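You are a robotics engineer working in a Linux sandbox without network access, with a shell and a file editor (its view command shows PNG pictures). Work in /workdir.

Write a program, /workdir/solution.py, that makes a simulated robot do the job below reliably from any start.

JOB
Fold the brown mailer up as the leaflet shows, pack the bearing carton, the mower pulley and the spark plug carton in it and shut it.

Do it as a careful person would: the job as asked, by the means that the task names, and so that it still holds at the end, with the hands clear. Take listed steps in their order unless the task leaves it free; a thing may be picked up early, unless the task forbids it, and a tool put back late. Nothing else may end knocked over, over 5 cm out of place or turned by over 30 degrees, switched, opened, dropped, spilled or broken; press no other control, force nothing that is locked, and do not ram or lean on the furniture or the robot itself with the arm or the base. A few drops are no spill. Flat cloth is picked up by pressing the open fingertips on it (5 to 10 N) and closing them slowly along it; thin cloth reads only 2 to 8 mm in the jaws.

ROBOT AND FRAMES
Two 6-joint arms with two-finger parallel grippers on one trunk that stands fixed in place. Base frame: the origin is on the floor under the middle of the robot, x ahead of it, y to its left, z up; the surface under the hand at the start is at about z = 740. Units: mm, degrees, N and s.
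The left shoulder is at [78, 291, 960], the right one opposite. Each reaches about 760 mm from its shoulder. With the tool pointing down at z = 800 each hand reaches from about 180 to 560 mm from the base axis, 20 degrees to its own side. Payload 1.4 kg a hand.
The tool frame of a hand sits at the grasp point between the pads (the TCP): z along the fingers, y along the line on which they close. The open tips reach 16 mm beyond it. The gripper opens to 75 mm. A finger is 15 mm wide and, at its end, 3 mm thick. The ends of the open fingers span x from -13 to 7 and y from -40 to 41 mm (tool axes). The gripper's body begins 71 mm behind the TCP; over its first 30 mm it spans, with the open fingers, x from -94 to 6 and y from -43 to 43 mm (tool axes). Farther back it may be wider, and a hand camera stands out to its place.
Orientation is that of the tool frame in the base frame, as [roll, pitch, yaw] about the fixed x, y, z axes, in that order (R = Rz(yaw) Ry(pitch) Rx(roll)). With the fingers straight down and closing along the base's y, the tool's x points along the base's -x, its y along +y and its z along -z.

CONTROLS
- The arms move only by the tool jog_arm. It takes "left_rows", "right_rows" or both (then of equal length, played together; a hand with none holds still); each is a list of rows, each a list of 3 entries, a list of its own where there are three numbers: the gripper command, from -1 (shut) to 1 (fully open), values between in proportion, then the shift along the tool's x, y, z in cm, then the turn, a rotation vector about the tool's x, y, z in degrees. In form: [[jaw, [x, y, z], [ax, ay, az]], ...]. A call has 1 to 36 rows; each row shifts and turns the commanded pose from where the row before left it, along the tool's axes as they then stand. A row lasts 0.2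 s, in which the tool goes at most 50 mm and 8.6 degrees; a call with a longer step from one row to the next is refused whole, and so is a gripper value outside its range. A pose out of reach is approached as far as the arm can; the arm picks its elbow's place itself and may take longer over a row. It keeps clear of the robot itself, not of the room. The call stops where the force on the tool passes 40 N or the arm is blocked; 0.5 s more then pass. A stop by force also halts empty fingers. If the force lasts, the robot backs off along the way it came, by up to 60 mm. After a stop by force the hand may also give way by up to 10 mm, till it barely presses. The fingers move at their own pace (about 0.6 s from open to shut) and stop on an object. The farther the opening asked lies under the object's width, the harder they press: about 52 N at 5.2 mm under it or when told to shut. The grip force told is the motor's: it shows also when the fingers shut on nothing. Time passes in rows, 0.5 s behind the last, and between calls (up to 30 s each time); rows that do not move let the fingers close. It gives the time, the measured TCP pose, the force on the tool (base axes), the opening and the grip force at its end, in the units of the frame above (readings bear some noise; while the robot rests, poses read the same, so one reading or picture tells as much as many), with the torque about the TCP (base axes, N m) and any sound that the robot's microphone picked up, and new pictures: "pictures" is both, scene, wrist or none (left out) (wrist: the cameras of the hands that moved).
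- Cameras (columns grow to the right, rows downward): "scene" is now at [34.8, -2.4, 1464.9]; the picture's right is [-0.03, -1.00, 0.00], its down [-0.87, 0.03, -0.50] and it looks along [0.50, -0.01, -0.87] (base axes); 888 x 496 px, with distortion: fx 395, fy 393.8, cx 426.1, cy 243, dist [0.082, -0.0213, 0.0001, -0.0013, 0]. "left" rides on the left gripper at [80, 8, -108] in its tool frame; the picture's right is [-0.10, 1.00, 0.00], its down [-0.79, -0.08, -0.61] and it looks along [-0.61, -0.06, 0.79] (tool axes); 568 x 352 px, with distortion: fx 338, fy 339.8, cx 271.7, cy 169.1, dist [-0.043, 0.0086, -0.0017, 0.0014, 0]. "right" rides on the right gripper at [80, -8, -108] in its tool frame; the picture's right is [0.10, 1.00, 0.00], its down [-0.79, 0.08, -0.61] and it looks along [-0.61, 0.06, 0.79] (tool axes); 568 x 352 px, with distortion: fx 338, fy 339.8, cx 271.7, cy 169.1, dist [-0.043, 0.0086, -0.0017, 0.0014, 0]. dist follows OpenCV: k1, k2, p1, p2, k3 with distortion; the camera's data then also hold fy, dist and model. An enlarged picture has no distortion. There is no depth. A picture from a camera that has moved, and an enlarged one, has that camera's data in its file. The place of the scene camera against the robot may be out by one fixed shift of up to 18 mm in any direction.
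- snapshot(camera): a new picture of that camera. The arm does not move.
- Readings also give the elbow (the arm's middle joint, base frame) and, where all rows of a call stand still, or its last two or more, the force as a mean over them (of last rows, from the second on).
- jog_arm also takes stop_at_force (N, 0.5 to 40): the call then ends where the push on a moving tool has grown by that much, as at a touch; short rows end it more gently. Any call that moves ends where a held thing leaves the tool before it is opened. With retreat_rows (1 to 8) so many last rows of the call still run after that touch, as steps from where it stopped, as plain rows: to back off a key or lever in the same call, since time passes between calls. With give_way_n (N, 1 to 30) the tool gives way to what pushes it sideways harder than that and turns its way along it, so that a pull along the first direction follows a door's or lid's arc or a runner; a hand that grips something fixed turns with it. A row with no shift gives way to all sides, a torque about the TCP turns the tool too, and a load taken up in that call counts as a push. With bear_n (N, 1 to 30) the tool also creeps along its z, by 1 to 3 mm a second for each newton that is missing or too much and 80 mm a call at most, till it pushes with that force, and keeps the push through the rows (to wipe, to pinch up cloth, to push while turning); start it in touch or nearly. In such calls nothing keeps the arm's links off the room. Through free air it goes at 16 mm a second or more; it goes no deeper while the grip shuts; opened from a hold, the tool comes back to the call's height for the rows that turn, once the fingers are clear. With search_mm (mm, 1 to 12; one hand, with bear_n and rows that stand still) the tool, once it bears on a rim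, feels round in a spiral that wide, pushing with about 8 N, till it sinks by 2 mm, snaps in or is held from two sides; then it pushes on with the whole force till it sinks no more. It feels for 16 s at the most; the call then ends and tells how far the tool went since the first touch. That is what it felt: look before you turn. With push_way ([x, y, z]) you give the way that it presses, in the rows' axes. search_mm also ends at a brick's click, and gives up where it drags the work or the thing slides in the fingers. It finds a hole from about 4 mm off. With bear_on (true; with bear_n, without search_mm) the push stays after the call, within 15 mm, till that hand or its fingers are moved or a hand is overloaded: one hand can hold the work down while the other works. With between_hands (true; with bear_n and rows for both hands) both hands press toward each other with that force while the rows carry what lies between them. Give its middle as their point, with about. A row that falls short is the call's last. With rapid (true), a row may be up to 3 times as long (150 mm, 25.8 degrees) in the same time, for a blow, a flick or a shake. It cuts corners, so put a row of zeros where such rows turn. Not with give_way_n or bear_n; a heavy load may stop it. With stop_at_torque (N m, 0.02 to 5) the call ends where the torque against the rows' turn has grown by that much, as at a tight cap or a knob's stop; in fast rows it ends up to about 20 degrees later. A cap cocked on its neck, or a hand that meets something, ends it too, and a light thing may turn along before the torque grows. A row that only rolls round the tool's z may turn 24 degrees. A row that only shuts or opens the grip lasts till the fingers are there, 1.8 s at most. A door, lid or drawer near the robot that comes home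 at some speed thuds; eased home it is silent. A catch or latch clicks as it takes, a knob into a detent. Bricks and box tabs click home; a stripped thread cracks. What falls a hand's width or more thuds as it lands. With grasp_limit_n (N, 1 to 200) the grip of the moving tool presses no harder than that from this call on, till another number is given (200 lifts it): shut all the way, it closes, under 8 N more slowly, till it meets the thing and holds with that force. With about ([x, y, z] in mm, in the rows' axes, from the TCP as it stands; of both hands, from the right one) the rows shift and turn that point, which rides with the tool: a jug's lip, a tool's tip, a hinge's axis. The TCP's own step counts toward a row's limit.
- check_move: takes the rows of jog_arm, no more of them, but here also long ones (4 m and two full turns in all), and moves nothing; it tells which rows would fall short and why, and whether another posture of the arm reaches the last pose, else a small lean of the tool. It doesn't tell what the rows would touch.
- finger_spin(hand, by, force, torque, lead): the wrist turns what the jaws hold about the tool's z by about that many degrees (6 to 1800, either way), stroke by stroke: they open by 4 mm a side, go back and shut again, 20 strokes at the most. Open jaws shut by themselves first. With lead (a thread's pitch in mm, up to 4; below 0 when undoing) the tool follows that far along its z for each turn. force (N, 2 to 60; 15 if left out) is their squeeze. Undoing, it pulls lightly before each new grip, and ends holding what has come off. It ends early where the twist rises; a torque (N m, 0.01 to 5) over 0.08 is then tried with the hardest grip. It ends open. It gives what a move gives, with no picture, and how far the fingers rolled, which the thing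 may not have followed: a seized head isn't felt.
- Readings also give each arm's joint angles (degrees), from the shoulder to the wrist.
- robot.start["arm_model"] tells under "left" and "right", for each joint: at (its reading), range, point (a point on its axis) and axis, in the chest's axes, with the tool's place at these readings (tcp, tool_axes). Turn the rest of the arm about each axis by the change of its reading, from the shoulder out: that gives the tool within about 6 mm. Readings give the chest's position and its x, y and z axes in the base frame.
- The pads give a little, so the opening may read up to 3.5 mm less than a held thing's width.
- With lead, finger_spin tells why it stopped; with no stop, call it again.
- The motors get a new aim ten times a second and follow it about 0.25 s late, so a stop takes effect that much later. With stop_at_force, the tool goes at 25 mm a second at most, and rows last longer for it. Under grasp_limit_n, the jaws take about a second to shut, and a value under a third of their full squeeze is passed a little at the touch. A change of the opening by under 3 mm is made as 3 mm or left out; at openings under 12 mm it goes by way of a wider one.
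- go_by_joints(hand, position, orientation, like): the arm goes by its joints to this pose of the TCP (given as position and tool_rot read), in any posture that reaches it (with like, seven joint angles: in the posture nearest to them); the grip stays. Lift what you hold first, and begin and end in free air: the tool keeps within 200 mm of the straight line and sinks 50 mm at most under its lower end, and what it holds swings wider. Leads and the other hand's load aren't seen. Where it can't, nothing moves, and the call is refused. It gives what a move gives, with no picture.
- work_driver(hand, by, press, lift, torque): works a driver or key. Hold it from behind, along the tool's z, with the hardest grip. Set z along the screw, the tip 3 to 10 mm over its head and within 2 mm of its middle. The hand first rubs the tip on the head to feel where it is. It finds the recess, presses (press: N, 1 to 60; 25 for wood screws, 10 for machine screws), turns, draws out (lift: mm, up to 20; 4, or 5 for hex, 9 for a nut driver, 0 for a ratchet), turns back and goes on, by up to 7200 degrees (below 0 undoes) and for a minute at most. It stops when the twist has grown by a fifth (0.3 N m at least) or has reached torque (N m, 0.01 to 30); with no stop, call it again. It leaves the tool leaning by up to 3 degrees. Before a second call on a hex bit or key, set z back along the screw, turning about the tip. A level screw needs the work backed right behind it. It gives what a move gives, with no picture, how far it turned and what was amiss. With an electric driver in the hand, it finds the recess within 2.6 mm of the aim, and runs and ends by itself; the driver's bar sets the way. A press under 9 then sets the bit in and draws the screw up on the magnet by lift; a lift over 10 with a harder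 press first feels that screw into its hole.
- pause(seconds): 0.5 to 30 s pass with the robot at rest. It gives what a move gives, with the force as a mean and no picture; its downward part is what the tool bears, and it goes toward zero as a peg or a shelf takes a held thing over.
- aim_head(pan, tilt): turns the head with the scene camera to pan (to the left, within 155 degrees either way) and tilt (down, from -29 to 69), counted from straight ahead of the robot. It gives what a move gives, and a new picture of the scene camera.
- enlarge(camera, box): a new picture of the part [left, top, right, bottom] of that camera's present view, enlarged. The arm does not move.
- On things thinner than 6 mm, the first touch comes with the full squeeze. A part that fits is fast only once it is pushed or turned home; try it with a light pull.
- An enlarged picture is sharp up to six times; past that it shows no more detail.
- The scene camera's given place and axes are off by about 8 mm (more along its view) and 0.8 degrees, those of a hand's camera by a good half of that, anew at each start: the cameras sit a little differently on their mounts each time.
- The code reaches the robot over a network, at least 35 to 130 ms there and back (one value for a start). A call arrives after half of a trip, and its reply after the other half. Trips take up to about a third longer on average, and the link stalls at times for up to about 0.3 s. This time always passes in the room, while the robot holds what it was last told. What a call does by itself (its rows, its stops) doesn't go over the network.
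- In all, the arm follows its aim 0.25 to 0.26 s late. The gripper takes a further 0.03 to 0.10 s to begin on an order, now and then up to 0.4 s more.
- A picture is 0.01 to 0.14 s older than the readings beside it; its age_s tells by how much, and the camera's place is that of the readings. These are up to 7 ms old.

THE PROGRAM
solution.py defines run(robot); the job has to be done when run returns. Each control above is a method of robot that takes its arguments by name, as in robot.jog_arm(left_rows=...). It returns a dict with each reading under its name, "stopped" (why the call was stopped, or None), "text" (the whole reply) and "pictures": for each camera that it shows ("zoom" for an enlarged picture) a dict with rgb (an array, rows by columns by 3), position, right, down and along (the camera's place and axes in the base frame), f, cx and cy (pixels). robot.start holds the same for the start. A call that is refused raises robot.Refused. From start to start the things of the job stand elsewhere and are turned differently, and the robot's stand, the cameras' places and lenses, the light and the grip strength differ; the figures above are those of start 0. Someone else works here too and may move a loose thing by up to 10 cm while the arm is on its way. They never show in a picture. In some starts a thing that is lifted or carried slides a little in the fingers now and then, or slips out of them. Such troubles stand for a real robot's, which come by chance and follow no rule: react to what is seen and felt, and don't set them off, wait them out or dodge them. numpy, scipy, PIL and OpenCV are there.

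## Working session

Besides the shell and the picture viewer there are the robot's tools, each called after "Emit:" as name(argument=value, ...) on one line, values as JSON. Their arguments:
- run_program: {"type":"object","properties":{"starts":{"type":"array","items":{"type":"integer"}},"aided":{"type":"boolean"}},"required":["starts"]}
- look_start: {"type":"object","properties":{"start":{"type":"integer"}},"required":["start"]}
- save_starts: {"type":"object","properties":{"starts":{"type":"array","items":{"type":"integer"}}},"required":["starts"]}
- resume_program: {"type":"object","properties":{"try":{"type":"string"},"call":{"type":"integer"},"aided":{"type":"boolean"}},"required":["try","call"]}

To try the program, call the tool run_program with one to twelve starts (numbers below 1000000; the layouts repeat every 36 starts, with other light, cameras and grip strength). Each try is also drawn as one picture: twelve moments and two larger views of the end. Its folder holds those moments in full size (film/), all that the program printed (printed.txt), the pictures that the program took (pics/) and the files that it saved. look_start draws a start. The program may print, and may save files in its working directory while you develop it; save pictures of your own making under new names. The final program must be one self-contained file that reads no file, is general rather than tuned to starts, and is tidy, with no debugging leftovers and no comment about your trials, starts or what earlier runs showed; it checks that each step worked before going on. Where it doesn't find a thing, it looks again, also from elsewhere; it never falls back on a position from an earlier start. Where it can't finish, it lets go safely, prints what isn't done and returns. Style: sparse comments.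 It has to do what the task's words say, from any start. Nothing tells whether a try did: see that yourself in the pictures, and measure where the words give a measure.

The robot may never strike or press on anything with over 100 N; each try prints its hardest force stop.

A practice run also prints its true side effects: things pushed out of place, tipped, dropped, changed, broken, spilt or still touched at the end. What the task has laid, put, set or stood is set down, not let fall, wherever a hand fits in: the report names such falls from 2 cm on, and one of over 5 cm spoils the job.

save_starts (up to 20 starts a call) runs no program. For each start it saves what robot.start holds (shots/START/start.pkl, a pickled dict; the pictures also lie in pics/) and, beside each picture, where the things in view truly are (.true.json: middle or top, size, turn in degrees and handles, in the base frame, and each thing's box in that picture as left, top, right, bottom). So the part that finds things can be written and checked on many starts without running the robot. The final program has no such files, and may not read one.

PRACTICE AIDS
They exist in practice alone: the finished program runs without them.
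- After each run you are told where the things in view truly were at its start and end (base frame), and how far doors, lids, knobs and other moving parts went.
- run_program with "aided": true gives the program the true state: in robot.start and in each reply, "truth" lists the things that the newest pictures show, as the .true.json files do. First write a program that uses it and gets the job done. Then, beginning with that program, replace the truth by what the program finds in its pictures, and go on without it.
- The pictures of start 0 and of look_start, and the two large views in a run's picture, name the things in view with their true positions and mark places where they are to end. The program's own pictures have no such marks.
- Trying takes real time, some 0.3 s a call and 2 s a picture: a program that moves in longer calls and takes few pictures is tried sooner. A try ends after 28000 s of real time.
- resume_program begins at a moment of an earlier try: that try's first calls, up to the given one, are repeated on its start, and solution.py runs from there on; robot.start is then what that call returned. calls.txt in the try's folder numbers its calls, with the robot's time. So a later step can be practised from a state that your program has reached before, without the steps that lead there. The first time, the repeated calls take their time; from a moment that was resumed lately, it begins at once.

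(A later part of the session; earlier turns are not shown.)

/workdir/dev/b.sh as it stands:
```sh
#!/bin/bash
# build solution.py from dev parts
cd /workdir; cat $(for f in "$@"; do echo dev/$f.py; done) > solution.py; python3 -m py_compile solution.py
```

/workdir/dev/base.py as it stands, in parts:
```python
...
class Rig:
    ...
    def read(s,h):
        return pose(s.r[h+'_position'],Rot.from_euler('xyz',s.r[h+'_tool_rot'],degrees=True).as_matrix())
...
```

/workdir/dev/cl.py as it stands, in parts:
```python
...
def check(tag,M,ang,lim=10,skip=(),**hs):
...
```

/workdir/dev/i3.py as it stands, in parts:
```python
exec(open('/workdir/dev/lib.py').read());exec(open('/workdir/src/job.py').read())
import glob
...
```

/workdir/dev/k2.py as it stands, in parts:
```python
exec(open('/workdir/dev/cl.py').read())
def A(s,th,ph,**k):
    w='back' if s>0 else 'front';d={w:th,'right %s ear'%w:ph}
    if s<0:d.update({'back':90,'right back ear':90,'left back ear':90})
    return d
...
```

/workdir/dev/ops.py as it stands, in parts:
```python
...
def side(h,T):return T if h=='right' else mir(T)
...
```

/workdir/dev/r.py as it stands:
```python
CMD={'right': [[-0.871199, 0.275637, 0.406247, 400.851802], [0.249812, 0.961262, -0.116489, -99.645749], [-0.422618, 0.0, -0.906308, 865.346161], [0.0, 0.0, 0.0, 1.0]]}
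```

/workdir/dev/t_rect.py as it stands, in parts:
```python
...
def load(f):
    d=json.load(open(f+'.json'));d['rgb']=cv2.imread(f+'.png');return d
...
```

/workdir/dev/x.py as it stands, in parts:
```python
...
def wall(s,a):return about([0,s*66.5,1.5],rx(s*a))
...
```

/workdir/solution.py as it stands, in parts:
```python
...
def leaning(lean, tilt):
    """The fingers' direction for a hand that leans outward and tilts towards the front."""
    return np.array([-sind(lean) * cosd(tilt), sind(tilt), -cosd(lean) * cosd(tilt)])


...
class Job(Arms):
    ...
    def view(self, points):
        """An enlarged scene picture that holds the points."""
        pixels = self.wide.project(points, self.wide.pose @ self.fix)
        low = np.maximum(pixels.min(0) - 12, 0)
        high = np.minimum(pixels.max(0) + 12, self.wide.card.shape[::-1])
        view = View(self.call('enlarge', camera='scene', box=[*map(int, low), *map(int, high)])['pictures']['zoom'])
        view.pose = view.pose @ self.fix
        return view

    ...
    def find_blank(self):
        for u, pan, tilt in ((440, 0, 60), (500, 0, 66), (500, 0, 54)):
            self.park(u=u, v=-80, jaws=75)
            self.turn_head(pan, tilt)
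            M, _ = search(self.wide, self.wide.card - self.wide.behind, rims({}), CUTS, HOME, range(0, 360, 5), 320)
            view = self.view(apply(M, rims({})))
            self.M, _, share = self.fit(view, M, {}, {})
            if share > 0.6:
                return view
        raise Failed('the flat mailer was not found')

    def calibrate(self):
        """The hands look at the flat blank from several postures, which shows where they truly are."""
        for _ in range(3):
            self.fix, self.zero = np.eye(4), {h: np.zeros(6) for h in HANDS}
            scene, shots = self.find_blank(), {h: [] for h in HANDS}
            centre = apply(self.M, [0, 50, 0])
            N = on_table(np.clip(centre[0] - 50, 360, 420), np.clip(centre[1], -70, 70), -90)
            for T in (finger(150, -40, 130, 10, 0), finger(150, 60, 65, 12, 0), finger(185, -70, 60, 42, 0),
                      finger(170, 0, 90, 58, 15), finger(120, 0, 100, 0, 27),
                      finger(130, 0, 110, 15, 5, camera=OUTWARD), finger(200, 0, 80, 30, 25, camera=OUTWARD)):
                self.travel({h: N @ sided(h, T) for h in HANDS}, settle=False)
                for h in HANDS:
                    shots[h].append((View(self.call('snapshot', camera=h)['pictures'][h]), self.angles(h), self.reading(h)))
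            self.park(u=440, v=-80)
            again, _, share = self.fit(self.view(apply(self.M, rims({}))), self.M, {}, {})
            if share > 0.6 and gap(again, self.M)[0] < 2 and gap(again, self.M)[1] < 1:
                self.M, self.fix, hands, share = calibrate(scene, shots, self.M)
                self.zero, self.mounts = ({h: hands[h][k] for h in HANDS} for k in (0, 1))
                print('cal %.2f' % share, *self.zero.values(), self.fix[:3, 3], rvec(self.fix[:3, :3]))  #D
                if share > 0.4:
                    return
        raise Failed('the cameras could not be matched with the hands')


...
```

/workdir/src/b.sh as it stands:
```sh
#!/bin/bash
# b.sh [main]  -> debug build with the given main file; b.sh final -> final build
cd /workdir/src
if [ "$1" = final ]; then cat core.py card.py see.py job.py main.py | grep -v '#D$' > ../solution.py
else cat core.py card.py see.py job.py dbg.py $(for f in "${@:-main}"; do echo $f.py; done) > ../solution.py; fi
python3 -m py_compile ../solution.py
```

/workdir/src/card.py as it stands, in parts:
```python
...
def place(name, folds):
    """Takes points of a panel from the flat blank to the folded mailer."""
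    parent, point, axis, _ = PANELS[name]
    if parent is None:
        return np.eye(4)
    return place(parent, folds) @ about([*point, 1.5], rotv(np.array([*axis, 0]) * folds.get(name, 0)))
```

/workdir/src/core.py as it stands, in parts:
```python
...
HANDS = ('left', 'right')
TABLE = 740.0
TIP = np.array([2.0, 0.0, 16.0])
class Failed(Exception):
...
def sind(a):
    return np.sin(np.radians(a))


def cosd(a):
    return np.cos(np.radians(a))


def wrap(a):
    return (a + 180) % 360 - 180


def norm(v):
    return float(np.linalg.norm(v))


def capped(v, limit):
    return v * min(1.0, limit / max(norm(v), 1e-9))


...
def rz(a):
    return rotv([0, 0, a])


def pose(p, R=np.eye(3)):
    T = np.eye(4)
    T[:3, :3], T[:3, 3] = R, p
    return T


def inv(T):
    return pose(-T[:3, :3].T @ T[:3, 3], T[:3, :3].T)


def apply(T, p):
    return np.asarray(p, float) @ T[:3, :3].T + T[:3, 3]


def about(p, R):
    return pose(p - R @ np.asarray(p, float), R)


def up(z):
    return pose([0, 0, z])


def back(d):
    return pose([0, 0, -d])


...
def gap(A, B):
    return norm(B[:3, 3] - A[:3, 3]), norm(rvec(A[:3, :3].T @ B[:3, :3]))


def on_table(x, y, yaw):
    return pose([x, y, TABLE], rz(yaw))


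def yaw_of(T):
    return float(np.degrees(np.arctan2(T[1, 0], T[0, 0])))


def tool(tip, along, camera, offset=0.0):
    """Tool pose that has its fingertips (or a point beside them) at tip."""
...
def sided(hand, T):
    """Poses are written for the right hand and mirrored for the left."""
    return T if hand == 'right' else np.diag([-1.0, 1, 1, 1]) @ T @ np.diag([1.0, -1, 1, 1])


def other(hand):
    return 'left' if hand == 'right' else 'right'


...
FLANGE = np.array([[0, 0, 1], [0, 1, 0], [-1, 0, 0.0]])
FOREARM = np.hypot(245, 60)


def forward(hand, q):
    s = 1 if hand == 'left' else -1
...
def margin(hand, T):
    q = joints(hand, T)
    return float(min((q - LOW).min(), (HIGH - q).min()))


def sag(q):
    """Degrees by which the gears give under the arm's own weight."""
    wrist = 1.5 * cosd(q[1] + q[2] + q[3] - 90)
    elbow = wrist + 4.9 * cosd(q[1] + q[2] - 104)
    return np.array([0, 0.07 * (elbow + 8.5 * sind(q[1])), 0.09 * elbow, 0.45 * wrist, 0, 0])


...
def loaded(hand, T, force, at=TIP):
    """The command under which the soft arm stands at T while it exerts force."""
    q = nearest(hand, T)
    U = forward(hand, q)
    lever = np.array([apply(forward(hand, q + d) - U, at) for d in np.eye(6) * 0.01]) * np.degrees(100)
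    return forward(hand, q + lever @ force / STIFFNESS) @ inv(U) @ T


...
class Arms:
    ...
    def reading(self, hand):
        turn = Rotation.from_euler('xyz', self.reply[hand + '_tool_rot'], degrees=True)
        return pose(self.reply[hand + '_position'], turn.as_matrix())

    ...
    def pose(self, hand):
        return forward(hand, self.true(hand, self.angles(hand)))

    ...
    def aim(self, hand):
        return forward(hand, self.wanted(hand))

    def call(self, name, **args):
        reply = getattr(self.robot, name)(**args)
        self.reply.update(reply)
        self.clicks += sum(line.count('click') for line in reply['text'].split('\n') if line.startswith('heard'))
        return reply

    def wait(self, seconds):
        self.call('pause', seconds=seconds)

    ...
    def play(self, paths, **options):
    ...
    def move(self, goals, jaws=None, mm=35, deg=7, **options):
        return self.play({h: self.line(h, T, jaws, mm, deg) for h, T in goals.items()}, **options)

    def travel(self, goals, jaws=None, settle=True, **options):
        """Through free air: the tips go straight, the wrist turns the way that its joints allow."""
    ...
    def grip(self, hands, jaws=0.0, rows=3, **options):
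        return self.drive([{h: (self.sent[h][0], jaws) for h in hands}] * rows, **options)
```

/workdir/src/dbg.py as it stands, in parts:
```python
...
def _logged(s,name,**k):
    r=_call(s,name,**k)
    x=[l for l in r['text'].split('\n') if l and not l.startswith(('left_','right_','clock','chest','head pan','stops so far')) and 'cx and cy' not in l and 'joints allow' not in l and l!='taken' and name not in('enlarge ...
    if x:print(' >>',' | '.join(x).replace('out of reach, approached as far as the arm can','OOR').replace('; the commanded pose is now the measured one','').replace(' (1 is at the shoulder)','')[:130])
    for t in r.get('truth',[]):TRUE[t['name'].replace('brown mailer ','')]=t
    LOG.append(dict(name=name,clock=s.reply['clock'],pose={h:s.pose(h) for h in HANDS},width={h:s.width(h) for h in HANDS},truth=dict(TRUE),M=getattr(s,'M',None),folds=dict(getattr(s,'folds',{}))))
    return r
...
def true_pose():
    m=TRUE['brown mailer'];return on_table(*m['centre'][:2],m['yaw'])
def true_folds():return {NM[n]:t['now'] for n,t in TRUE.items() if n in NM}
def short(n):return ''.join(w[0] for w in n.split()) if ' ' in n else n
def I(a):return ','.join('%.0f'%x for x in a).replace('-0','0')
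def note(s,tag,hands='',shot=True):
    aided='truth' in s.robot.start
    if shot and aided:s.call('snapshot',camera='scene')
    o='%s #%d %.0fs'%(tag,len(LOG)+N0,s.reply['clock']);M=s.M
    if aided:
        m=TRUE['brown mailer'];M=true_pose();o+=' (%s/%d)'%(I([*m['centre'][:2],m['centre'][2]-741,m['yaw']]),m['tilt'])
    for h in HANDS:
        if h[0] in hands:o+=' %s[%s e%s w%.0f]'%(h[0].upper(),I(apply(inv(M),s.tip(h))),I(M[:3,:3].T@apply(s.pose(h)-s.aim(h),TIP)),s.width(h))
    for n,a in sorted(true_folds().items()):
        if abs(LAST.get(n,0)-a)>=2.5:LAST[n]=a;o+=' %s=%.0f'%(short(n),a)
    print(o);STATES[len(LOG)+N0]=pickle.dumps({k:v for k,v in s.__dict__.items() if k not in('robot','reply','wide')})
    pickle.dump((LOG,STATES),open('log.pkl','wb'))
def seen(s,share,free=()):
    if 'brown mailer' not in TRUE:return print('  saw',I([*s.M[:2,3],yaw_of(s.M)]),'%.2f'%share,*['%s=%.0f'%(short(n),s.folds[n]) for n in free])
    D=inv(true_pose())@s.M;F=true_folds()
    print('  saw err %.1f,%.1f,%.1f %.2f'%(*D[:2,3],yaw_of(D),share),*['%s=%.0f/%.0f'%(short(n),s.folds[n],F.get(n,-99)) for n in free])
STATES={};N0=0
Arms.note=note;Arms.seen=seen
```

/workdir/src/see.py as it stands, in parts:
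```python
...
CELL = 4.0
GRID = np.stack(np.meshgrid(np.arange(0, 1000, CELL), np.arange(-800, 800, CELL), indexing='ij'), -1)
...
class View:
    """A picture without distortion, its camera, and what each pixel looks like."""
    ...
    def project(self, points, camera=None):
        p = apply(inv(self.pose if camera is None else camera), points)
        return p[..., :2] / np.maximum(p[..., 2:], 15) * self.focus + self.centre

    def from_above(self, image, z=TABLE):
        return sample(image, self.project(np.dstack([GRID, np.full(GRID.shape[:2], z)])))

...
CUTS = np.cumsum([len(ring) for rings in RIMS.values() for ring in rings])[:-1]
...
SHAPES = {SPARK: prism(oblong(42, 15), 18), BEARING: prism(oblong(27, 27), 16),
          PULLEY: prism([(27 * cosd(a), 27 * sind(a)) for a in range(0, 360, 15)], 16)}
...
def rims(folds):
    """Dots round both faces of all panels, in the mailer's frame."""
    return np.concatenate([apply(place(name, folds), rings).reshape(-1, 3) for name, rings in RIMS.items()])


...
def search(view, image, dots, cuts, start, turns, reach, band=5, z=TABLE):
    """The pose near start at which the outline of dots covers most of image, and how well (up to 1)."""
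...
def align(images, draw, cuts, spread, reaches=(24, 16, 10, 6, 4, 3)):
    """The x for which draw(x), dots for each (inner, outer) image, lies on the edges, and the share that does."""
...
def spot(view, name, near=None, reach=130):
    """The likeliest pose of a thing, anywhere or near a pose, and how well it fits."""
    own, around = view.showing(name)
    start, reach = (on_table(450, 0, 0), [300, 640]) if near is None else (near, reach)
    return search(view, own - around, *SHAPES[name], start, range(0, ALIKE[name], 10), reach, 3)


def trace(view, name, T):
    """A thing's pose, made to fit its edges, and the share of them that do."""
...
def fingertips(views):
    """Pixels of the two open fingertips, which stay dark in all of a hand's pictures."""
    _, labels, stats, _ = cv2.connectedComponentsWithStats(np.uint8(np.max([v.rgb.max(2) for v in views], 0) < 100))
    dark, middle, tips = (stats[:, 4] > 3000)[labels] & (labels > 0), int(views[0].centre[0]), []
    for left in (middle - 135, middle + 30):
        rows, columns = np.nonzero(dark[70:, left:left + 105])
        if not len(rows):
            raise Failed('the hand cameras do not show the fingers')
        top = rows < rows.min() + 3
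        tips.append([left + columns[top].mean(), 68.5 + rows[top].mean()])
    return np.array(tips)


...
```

View /workdir/pics/m.png

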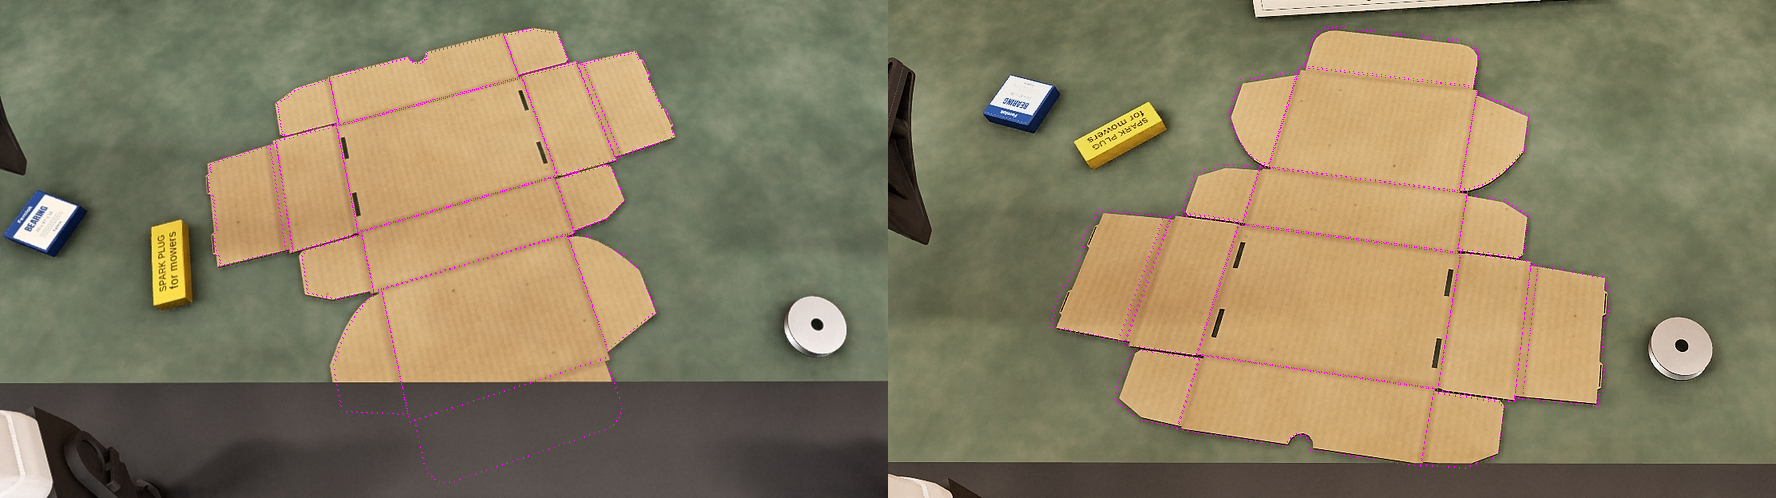

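```bash
cd /workdir; python3 - <<'E'
s=open('/workdir/src/core.py').read()
s=s.replace('''def sag(q):''','''def ease(hand, T):
    """The least of what the joints have left, in degrees, and of the room to chest and table, in mm."""
    x, y, z = apply(T, HULL).T
    return min(margin(hand, T), np.max([x - 165, np.abs(y) - 440, z - 905], 0).min(), z.min() - TABLE - 12)


def sag(q):''')
s=s.replace('''FOREARM = np.hypot(245, 60)
''','''FOREARM = np.hypot(245, 60)
HULL = np.array([[x, y, z] for z in (-70, -100) for x in (-94, 6) for y in (-45, 45)]
                + [[100, 0, -102], [100, 0, -134], [-90, 0, -166], [2, 0, -166]], float)
''')
s=s.rstrip()+'\n'
open('/workdir/src/core.py','w').write(s)
E
cat > src/job.py <<'E'


# ---------------------------------------------------------------- poses, for the right hand in the mailer's frame

FRONT = np.array([0.0, -1, 0])
OUTWARD = np.array([1.0, 0, 0])
DOWN = np.array([0.0, 0, -1])
HOME = on_table(380, 0, -90)
WORKTOP = np.array([[x, y, TABLE] for x in (180, 780) for y in (-570, 570)])


def leaning(lean, tilt):
    """The fingers' direction for a hand that leans outward and tilts towards the front."""
    return np.array([-sind(lean) * cosd(tilt), sind(tilt), -cosd(lean) * cosd(tilt)])


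def finger(u, v, w, lean=0.0, tilt=25.0, offset=0.0, camera=FRONT):
    return tool([u, v, w], leaning(lean, tilt), camera, offset)


def edgewise(name, folds, u, v, slant, offset=0.0, w=1.5):
    """Jaws round a panel from its side, the hand turned by slant towards the lid."""
    along, camera = [-cosd(slant), -sind(slant), 0], np.array([sind(slant), -cosd(slant), 0])
    return place(name, folds) @ tool([u, v, w], along, camera, offset)


def pointing(hand, track):
    """Poses that lead a fingertip along points of the base frame, and how easy they are for the arm."""
    options = []
    for roll in (-75, 75, -45, 45, 0):
        poses = []
        for p in track:
            out = np.array([p[0] - 60, p[1] - (300 if hand == 'left' else -300), 0])
            lean = np.interp(norm(out), [230, 420, 700], [0, 15, 55])
            poses.append(tool(p, out / norm(out) * sind(lean) + DOWN * cosd(lean), rz(roll) @ -out))
        options.append((poses, min(ease(hand, T) for T in poses)))
    return max(options, key=lambda option: option[1])


def beside(p, a, b):
    """Distance from p to the stretch from a to b."""
    return norm(p - a - (b - a) * np.clip((p - a) @ (b - a) / max(norm(b - a) ** 2, 1e-6), 0, 1))


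# ---------------------------------------------------------------- the job

class Job(Arms):

    def __init__(self, robot):
        super().__init__(robot)
        self.fix, self.mounts = np.eye(4), {}
        self.M, self.folds = HOME, {}

    def at(self, hand, T):
        return self.M @ sided(hand, T)

    def pushing(self, hand, T, force, offset=0.0):
        """The command for pose T with a force (u, v, w) at the fingertips or beside them."""
        s = 1 if hand == 'right' else -1
        return loaded(hand, self.at(hand, T), self.M[:3, :3] @ np.multiply(force, [s, 1, 1]), TIP + [0, s * offset, 0])

    def both(self, poses, hands=HANDS):
        return {h: [self.at(h, T) for T in poses] for h in hands}

    def park(self, hands=HANDS, u=300, v=-40, jaws=None):
        self.travel({h: HOME @ sided(h, finger(u, v, 190, 10, 10)) for h in hands}, jaws, settle=False)

    # ------------------------------------------------------------ looking

    def view(self, points, border=12):
        """An enlarged scene picture that holds the points."""
        pixels = self.wide.project(points, self.wide.pose @ self.fix)
        low = np.maximum(pixels.min(0) - border, 0)
        high = np.minimum(pixels.max(0) + border, self.wide.card.shape[::-1])
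        view = View(self.call('enlarge', camera='scene', box=[*map(int, low), *map(int, high)])['pictures']['zoom'])
        view.pose = view.pose @ self.fix
        return view

    def fit(self, view, M, folds, free):
        def unpack(x):
            return M @ pose([*x[:2], 0], rz(x[2])), {**folds, **{n: folds.get(n, 0) + a for n, a in zip(free, x[3:])}}

        def draw(x):
            T, angles = unpack(x)
            return [view.project(apply(T, rims(angles)))]
        x, share = align([(view.card, view.behind)], draw, CUTS, [40, 40, 15, *free.values()])
        return *unpack(x), share

    def look(self, *creases):
        """Finds the mailer again and measures the creases named. Returns how far it has moved."""
        dots, start = rims(self.folds), self.M
        for turns in (None, range(-30, 31, 5), range(0, 360, 5)):
            if turns:
                view = self.view(WORKTOP)
                start, _ = search(view, view.card - view.behind, dots, CUTS, self.M, turns, 200)
            M, folds, share = self.fit(self.view(apply(start, dots), 20), start, self.folds, dict.fromkeys(creases, 12))
            self.seen(M, folds, share, creases)  #D
            if share > 0.6:
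                moved = np.abs(apply(M - self.M, dots)).max()
                self.M, self.folds = M, folds
                return moved
        raise Failed('the mailer was lost from sight')

    def approach(self, hands, stops, jaws, *creases):
        """Goes through poses in the mailer's frame, and again if the mailer is not where it was."""
        for _ in range(3):
            self.travel(self.both(stops, hands), jaws)
            if self.look(*creases) < 8:
                return
            stops = [up(25) @ stops[-1], stops[-1]]

    def find_blank(self):
        for u, tilt in ((440, 60), (500, 66), (500, 54)):
            self.park(u=u, v=-80, jaws=75)
            self.wide = View(self.call('aim_head', pan=0, tilt=tilt)['pictures']['scene'])
            M, score = search(self.wide, self.wide.card - self.wide.behind, rims({}), CUTS, HOME, range(0, 360, 5), 320)
            view = self.view(apply(M, rims({})))
            self.M, _, share = self.fit(view, M, {}, {})
            if score > 0.6 and share > 0.3:
                return view
        raise Failed('the flat mailer was not found')

    def calibrate(self):
        """The hands look at the flat blank from several postures, which shows where they truly are."""
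        for _ in range(3):
            self.fix, self.zero = np.eye(4), {h: np.zeros(6) for h in HANDS}
            scene, shots = self.find_blank(), {h: [] for h in HANDS}
            centre = apply(self.M, [0, 50, 0])
            N = on_table(np.clip(centre[0] - 50, 360, 420), np.clip(centre[1], -70, 70), -90)
            for T in (finger(150, -40, 130, 10, 0), finger(150, 60, 65, 12, 0), finger(185, -70, 60, 42, 0),
                      finger(170, 0, 90, 58, 15), finger(120, 0, 100, 0, 27),
                      finger(130, 0, 110, 15, 5, camera=OUTWARD), finger(200, 0, 80, 30, 25, camera=OUTWARD)):
                self.travel({h: N @ sided(h, T) for h in HANDS}, settle=False)
                for h in HANDS:
                    shots[h].append((self.hand_view(h), self.angles(h), self.reading(h)))
            self.park(u=440, v=-80)
            again, _, share = self.fit(self.view(apply(self.M, rims({}))), self.M, {}, {})
            if share > 0.3 and gap(again, self.M)[0] < 2.5 and gap(again, self.M)[1] < 1:
                self.M, self.fix, hands, share = calibrate(scene, shots, self.M)
                self.zero, self.mounts = ({h: hands[h][k] for h in HANDS} for k in (0, 1))
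                print('cal %.2f' % share, *self.zero.values(), self.fix[:3, 3])  #D
                if share > 0.5:
                    return
        raise Failed('the cameras could not be matched with the hands')

    def hand_view(self, hand):
        return View(self.call('snapshot', camera=hand)['pictures'][hand])

    def survey(self):
        """Finds the table's front edge, the leaflet's foot and the places that have bare table round them."""
        view = self.view(WORKTOP)
        x, y = GRID[..., 0], GRID[..., 1]
        table = view.from_above(view.table) > 0.5
        self.edge = x[(table & (np.abs(y) < 450)).sum(1) > 80].min()
        white = cv2.morphologyEx(np.uint8(view.from_above(view.pale) > 0.5), cv2.MORPH_OPEN, np.ones((3, 20)))
        self.foot = x[(white > 0) & (x > 560) & (np.abs(y) < 260)].min(initial=800)
        top = cv2.morphologyEx(np.uint8(table), cv2.MORPH_CLOSE, np.ones((25, 25)))
        self.room = cv2.distanceTransform(top, cv2.DIST_L2, 3) * CELL

    def find(self, name):
        for u in (None, 440, 520):
            if u:
                self.park(u=u, v=-80)
            view = self.view(WORKTOP)
            T, score = spot(view, name)
            if score > 0.4:
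                return trace(view, name, T)[0]
        raise Failed(f'the {name} was not found')

    # ------------------------------------------------------------ making room

    def slide(self, tracks, force):
        """Presses closed fingertips on what lies under the first points and draws it along the rest."""
        poses = {h: pointing(h, track)[0] for h, track in tracks.items()}
        self.travel({h: [up(70) @ P[0], up(16) @ P[0]] for h, P in poses.items()}, 0)
        paths = {}
        for h, P in poses.items():
            ways = np.diff(tracks[h], axis=0)
            pull = [force * (DOWN + capped(way, 0.33)) for way in ways]
            paths[h] = ([up(8) @ P[0], P[0]] + [loaded(h, P[0], DOWN * force * k) for k in (0.3, 0.6, 1)]
                        + [loaded(h, T, F) for T, F in zip(P[1:], pull)]
                        + [loaded(h, P[-1], pull[-1] * k) for k in (1, 0.6, 0.3, 0)] + [up(z) @ P[-1] for z in (15, 40, 70)])
        self.play({h: [(T, 0) for T in path] for h, path in paths.items()})

    def aside(self, name, things):
        """Draws a thing to a free place at the side, out of the hands' way."""
        start = things[name][:3, 3] + [0, 0, 17]
        hand, others = HANDS[int(start[1] < 0)], [T[:3, 3] for n, T in things.items() if n != name]
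        spots = [np.array([x, y * np.sign(start[1]), start[2]]) for x in range(290, 560, 20) for y in range(400, 520, 10)]

        def cost(p):
            room = self.room[tuple(np.int32((p[:2] - GRID[0, 0]) / CELL))]
            crowd = sum(max(0, 125 - norm(q - p)) + max(0, 80 - beside(q, start, p)) for q in others)
            return norm(p - start) + 8 * max(0, 465 - abs(p[1])) + 30 * max(0, 62 - room) + 15 * crowd
        goal = min(spots, key=cost)
        self.slide({hand: np.linspace(start, goal, int(norm(goal - start) / 16) + 2)}, 5)

    def clear_table(self):
        self.survey()
        for _ in range(8):
            things = {name: self.find(name) for name in SHAPES}
            print('  things', *[I(T[:2, 3]) for T in things.values()])  #D
            near = [n for n, T in things.items() if abs(T[1, 3]) < 425 or not 260 < T[0, 3] < 590]
            if not near:
                return
            self.aside(max(near, key=lambda n: abs(things[n][1, 3])), things)
            self.park(u=440, v=-80)

    def drag(self, goal):
        """Two fingertips draw the mailer towards the goal, clear of the leaflet."""
        dots, lying = rims(self.folds), not self.folds
        limit = max(self.foot - 12, apply(self.M, dots)[:, 0].max())
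        points = [(215, 0), (215, 40), (215, -40), (142, 40), (142, -40)]
        points += [(140, 98), (140, -98), (70, -100), (122, 208), (62, 295)] if lying else []
        points = np.array([[s * u, v, 3] for u, v in points for s in (1, -1)])
        middle, turn = np.array([0, 60, 0]), wrap(yaw_of(goal) - yaw_of(self.M))
        for most in (50, 35, 20, 8):
            step = np.clip(turn, -most, most)
            shift = apply(goal - self.M, middle)
            poses = []
            for t in np.linspace(0, 1, int(max(norm(shift) / 12, abs(step) / 3)) + 2):
                T = pose(t * shift) @ self.M @ about(middle, rz(t * step))
                poses.append(pose([min(0, limit - apply(T, dots)[:, 0].max()), 0, 0]) @ T)
            tracks = np.array([apply(T, points) for T in poses]).swapaxes(0, 1)
            tracks = [t for t in tracks if t[:, 0].min() > self.edge + 15]
            reached = [[t for t in tracks if pointing(h, t[[0, len(t) // 2, -1]])[1] > 5] for h in HANDS]
            pairs = [((a - b)[:, 1].min() - 0.3 * np.abs(a + b)[:, 1].max(), a, b) for a in reached[0] for b in reached[1]]
            width, left, right = max(pairs, key=lambda pair: pair[0], default=(0, 0, 0))
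            if width > 200 - 2 * (50 - most):
                return self.slide({'left': left, 'right': right}, 8)
        raise Failed('the mailer cannot be reached')

    def bring(self, x, *creases):
        """Brings the mailer in front of the robot, its lid to the far side."""
        goal = on_table(x, 0, -90)
        for _ in range(10):
            self.look(*creases)
            if abs(self.M[0, 3] - x) < 12 and abs(self.M[1, 3]) < 20 and gap(self.M, goal)[1] < 3.5:
                return
            self.drag(goal)
        raise Failed('the mailer could not be turned')

    # ------------------------------------------------------------ front and back walls

    def hold_side(self, hand):
        """One fingertip pins the flat side panel to the table."""
        self.travel(self.both([finger(215, 0, 90, 30, 15), finger(215, 0, 18, 30, 15)], [hand]), 0, settle=False)
        self.move({hand: self.pushing(hand, finger(215, 0, 3, 30, 15), 10 * DOWN)}, mm=9, deg=3)

    def free_side(self, hand):
        self.move(self.both([finger(215, 0, 3, 30, 15), finger(215, 0, 70, 30, 15)], [hand]), mm=18, deg=4)

    def lift_ears(self, s, depth):
        """Each hand leans a pad on the edge of an ear and takes it up by friction."""
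        def pad(u, w):
            return finger(u, s * 93, w, 12, 0, -37.5)

        def lifting(h, a):
            force = [-8 * cosd(a) - 1.5 * sind(a), 0, 1.5 * cosd(a) - 8 * sind(a)]
            return self.pushing(h, pad(105 + 62.5 * cosd(a), 62.5 * sind(a) + 1), force, -37.5)
        self.approach(HANDS, [pad(183, 70), pad(183, 20)], 75)
        self.move({h: [self.at(h, pad(180, -depth)), self.pushing(h, pad(167.5, -depth), [-8, 0, 0], -37.5)]
                   + [lifting(h, a) for a in range(0, 61, 5)] for h in HANDS}, mm=7)
        self.note('lifted', 'lr')  #D
        self.move(self.both([pad(149, 46), pad(183, 45), pad(183, 60)]), mm=10)

    def raise_wall(self, wall):
        """Both hands pinch the wall's ears and fold it over as far as their wrists go."""
        s, first, second, over = (1, 8, 28, 365) if wall == 'back' else (-1, 25, 40, 440)
        ears = [f'{h} {wall} ear' for h in HANDS]

        def ear(angle, bend, slant, offset=0.0):
            return edgewise(ears[1], {wall: angle, ears[1]: bend}, 140, s * 104.5, s * slant, offset)

        def raised(a):
            bend = np.interp(a, [45, 70, 90, 110, 138], [40, 22, 2, -5, -12])
            return up(np.interp(a, [45, 70, 105, 138], [0, 12, 12, 0])) @ ear(a, bend, second)

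        def scoop(u, w):
            return finger(u, s * 104, w, 40, 0, -37.5)
        self.lift_ears(s, 4)
        self.folds.update(dict.fromkeys(ears, 15))
        self.approach(HANDS, [scoop(190, 25)], 75, *ears)
        self.note('set', 'lr')  #D
        self.move(self.both([scoop(185, 4), scoop(152, 4), ear(0, 40, first, -37.5)]), mm=8)
        self.play({h: [(self.at(h, ear(0, 40, first, -k / 2)), k) for k in (64, 52, 41, 30, 20, 11, 0, 0, 0, 0)]
                   for h in HANDS})
        self.note('pinch', 'lr')  #D
        self.move(self.both([ear(a, 40, first) for a in np.linspace(5, 42, 9)]))
        for h in HANDS:
            self.grip([h], 11)
            self.move(self.both([ear(42, 40, f) for f in np.linspace(first, second, 6)], [h]))
            self.grip([h], rows=4)
        self.note('regrip', 'lr')  #D
        self.move(self.both([raised(a) for a in range(45, 86, 5)]))
        self.M = on_table(over, 0, -90)
        self.move(self.both([raised(85)]), mm=15)
        self.move(self.both([raised(a) for a in np.linspace(90, 138, 11)]))
        self.folds.update({wall: 136, **dict.fromkeys(ears, -10)})
        self.note('over', 'lr')  #D

    def press_wall(self, wall):
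        """The right hand takes over from the pinches and presses the wall flat, so that it stays upright."""
        s = 1 if wall == 'back' else -1

        def on_wall(a, clear=0.0):
            tilt = np.interp(a, [112, 140], [-18, -8]) if s > 0 else 18
            return finger(*apply(place(wall, {wall: a}), [50, s * 114.5, -clear]), 18, tilt, camera=OUTWARD)

        def pressing(a, force):
            return self.pushing('right', on_wall(a), force * np.array([0, -s * 0.3 * sind(a), -1]))
        self.grip(['right'], 20)
        self.move({'right': self.aim('right') @ back(50)}, mm=15)
        self.travel(self.both([finger(210, s * 60, 130, 25, 5, camera=OUTWARD), up(60) @ on_wall(136, 15), on_wall(136, 15)],
                              ['right']), 0)
        self.look(wall)
        self.note('one hand', 'lr')  #D
        self.move({'right': [self.at('right', on_wall(self.folds[wall])), pressing(140, 9)]}, mm=7)
        self.note('on wall', 'lr')  #D
        self.grip(['left'], 20)
        self.move({'left': self.aim('left') @ back(50)}, mm=15)
        self.note('let go', 'r')  #D
        self.hold_side('left')
        self.move({'right': [pressing(a, 11) for a in np.linspace(144, 177, 8)]})
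        self.wait(4)
        self.note('flat', 'r')  #D
        self.move({'right': [pressing(a, np.interp(a, [115, 170], [0, 7])) for a in np.linspace(170, 110, 16)]})
        self.move(self.both([on_wall(100, 8), up(70) @ on_wall(100, 15)], ['right']), mm=15)
        self.folds.update({wall: 98, **{f'{h} {wall} ear': 0 for h in HANDS}})
        self.note('up')  #D
        self.travel(self.both([finger(220, s * 60, 130, 25, 5, camera=OUTWARD)], ['right']), settle=False)
        self.free_side('left')

    def turn_ear(self, hand, wall):
        """Pinches an ear and folds it far enough for it to stay square to its wall."""
        s, slant, most = (1, 35, 147) if wall == 'back' else (-1, -98, 152)

        def ear(a):
            return edgewise(f'right {wall} ear', {wall: 91, f'right {wall} ear': a}, 149, s * (66.5 + 38), slant)
        start = 0 if s > 0 else 6
        self.hold_side(other(hand))
        self.approach([hand], [up(40) @ ear(start) @ back(65), ear(start) @ back(45)], 40, wall)
        self.move(self.both([ear(start)], [hand]), mm=12)
        self.grip([hand], rows=4)
        self.note('ear', hand[0])  #D
        self.move(self.both([ear(a) for a in np.linspace(start, most, 24)], [hand]))
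        self.note('turned', hand[0])  #D
        self.wait(15)
        self.move(self.both([ear(a) for a in np.linspace(most, 88, 11)], [hand]))
        self.grip([hand], 24)
        self.move(self.both([ear(88) @ back(55), up(40) @ ear(88) @ back(55)], [hand]), mm=15)
        self.folds.update({wall: 90, f'{hand} {wall} ear': 86})
        self.free_side(other(hand))
        self.note('in')  #D
E
python3 - <<'E'
s=open('/workdir/src/dbg.py').read()
s=s.replace("""        m=TRUE['brown mailer'];M=true_pose();o+=' (%s/%d)'%(I([*m['centre'][:2],m['centre'][2]-741,m['yaw']]),m['tilt'])""","""        m=TRUE['brown mailer'];D=inv(M)@GAUGE[0]@true_pose();o+=' (%s/%d)'%(I([*D[:2,3],m['centre'][2]-741,yaw_of(D)]),m['tilt'])""")
a=s.index('def seen');b=s.index('STATES={}')
s=s[:a]+'''GAUGE=[np.eye(4)]
def gauge(s):
    if 'truth' in s.robot.start:s.call('snapshot',camera='scene');GAUGE[0]=s.gauge=s.M@inv(true_pose())
def seen(s,M,folds,share,free=()):
    if 'brown mailer' not in TRUE:return print('  saw',I([*M[:2,3],yaw_of(M)]),'%.2f'%share,*['%s=%.0f'%(short(n),folds[n]) for n in free])
    D=inv(GAUGE[0]@true_pose())@M;F=true_folds()
    print('  saw',I([*M[:2,3],yaw_of(M)]),'e'+I([*D[:2,3],yaw_of(D)]),'%.2f'%share,*['%s=%.0f/%.0f'%(short(n),folds[n],F.get(n,-99)) for n in free])
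def resume(robot):
    g=Job(robot);g.__dict__.update(pickle.loads(STATE));GAUGE[0]=getattr(g,'gauge',np.eye(4))
    g.wide=View(robot.snapshot(camera='scene')['pictures']['scene']);LOG.append({});return g
'''+s[b:]
open('/workdir/src/dbg.py','w').write(s)
E
cat > dev/st.py <<'E'
# st.py RUN CALL -> src/r.py (state for a resume)
import pickle,sys
LOG,ST=pickle.load(open(f'/workdir/runs/{sys.argv[1]}/log.pkl','rb'));n=int(sys.argv[2])
open('/workdir/src/r.py','w').write(f'STATE={ST[n]!r}\nN0={n}\n')
E
cat > src/m2.py <<'E'
def run(robot):
    g=Job(robot);g.calibrate();gauge(g)
    try:
        g.clear_table();print('edge',g.edge,'foot',g.foot);g.note('clear')
        g.bring(min(360,g.foot-335));g.note('square')
        g.raise_wall('back');g.press_wall('back');g.look('back');g.note('back')
    except Failed as e:print('FAILED',e);g.note('end')
E
src/b.sh m2; cat > dev/k3.py <<'E'
exec(open('/workdir/dev/cl.py').read());exec(open('/workdir/src/job.py').read())
for s,wall,cx in((1,'back',365),(-1,'front',440)):
    M=on_table(cx,0,-90);F={'back':90,'right back ear':90,'left back ear':90}
    def on_wall(a, clear=0.0):
        tilt = np.interp(a, [112, 140], [-18, -8]) if s > 0 else 18
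        return finger(*apply(place(wall, {wall: a}), [50, s * 114.5, -clear]), 18, tilt, camera=OUTWARD)
    F=F if s<0 else {}
    for a,T in((136,finger(210,s*60,130,25,5,camera=OUTWARD)),(136,up(60)@on_wall(136,15)),(140,on_wall(140)),(177,on_wall(177)),(110,on_wall(110)),(102,on_wall(100,8)),(102,up(70)@on_wall(100,15))):
        check(wall+str(a),M,{**F,wall:a},right=(T,0))
M=on_table(455,0,-90)
for wall,s,sl,aa in(('back',1,35,(0,20,88,147)),('front',-1,-98,(6,88,152))):
  for a in aa:
    F={'back':91,'right back ear':90,wall:91,f'right {wall} ear':a};T=edgewise(f'right {wall} ear',F,149,s*104.5,sl)
    check(wall+str(a),M,F,skip=('ear',),right=(T,3))
    if a<10:check('  app',M,F,right=(up(40)@T@back(65),40));check('  app',M,F,right=(T@back(45),40));check('  open',M,{**F,wall:104},right=(T,40))
    if a==88:check('  out',M,F,right=(up(40)@T@back(55),24))
for p in([711,186],[750,100],[202,-427],[300,500],[540,500],[230,150],[600,50]):
    h=HANDS[int(p[1]<0)];print(p,pointing(h,[np.array([*p,757.])])[1],pointing(h,np.linspace([*p,757.],[450,465*np.sign(p[1]),757],5))[1])
E
python3 dev/k3.py
```

```text
back136 R m34(q6) 
back136 R m21(q4) 
back140 R m39(q4) f+/back -1, f+/lid 10, f-/back -1
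back177 R m46(q4) f+/table 4, f+/back -1, f-/table 4, f-/back -1
back110 R m15(q4) f+/back -1, f+/lid 5, f-/back -1
back102 R m9(q4) f+/back 6, f-/back 9
back102 R m-13(q4) 
front136 R m35(q6) 
front136 R m61(q3) 
front140 R m57(q3) f+/front -1, f-/front -1
front177 R m59(q3) f+/table 3, f+/front -1, f-/table 4, f-/front -1
front110 R m54(q3) f+/front -1, f-/front -1
front102 R m51(q3) f+/front 9, f-/front 6
front102 R m57(q3) 
back0 R m26(q5) f+/rw 7, f-/rw 7, body/rw 7
  app R m19(q6) 
  app R m22(q6) 
  open R m26(q5) f+/rbe 5, f+/rw 7, body/rw 7
back20 R m33(q5) body/rw 10
back88 R m41(q3) 
  out R m35(q3) 
back147 R m8(q6) body/lid -1
front6 R m9(q6) 
  app R m7(q6) 
  app R m8(q6) 
  open R m9(q6) f+/rfe 5
front88 R m41(q4) f+/lid 3, f+/rw 3, f-/rw 4, body/lid -1, body/rw -1
  out R m24(q4) f+/tuck 8, body/tuck 3
front152 R m41(q4) f+/front 6
[711, 186] 30.646439944527515 30.646439944527515
[750, 100] 17.395778260140787 17.395778260140787
[202, -427] 9.017780803007781 9.017780803007781
[300, 500] 49.90467453208788 49.90467453208788
[540, 500] 62.13321839404159 61.41545462556056
[230, 150] 19.83812082364929 19.83812082364929
[600, 50] 46.339671138059316 46.339671138059316
```

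```bash
cd /workdir; sed -i "s/(-1, -98, 152)/(-1, -106, 152)/; s/start = 0 if s > 0 else 6/start = 0 if s > 0 else 12/" src/job.py; src/b.sh m2
```

```text
(no output)
```

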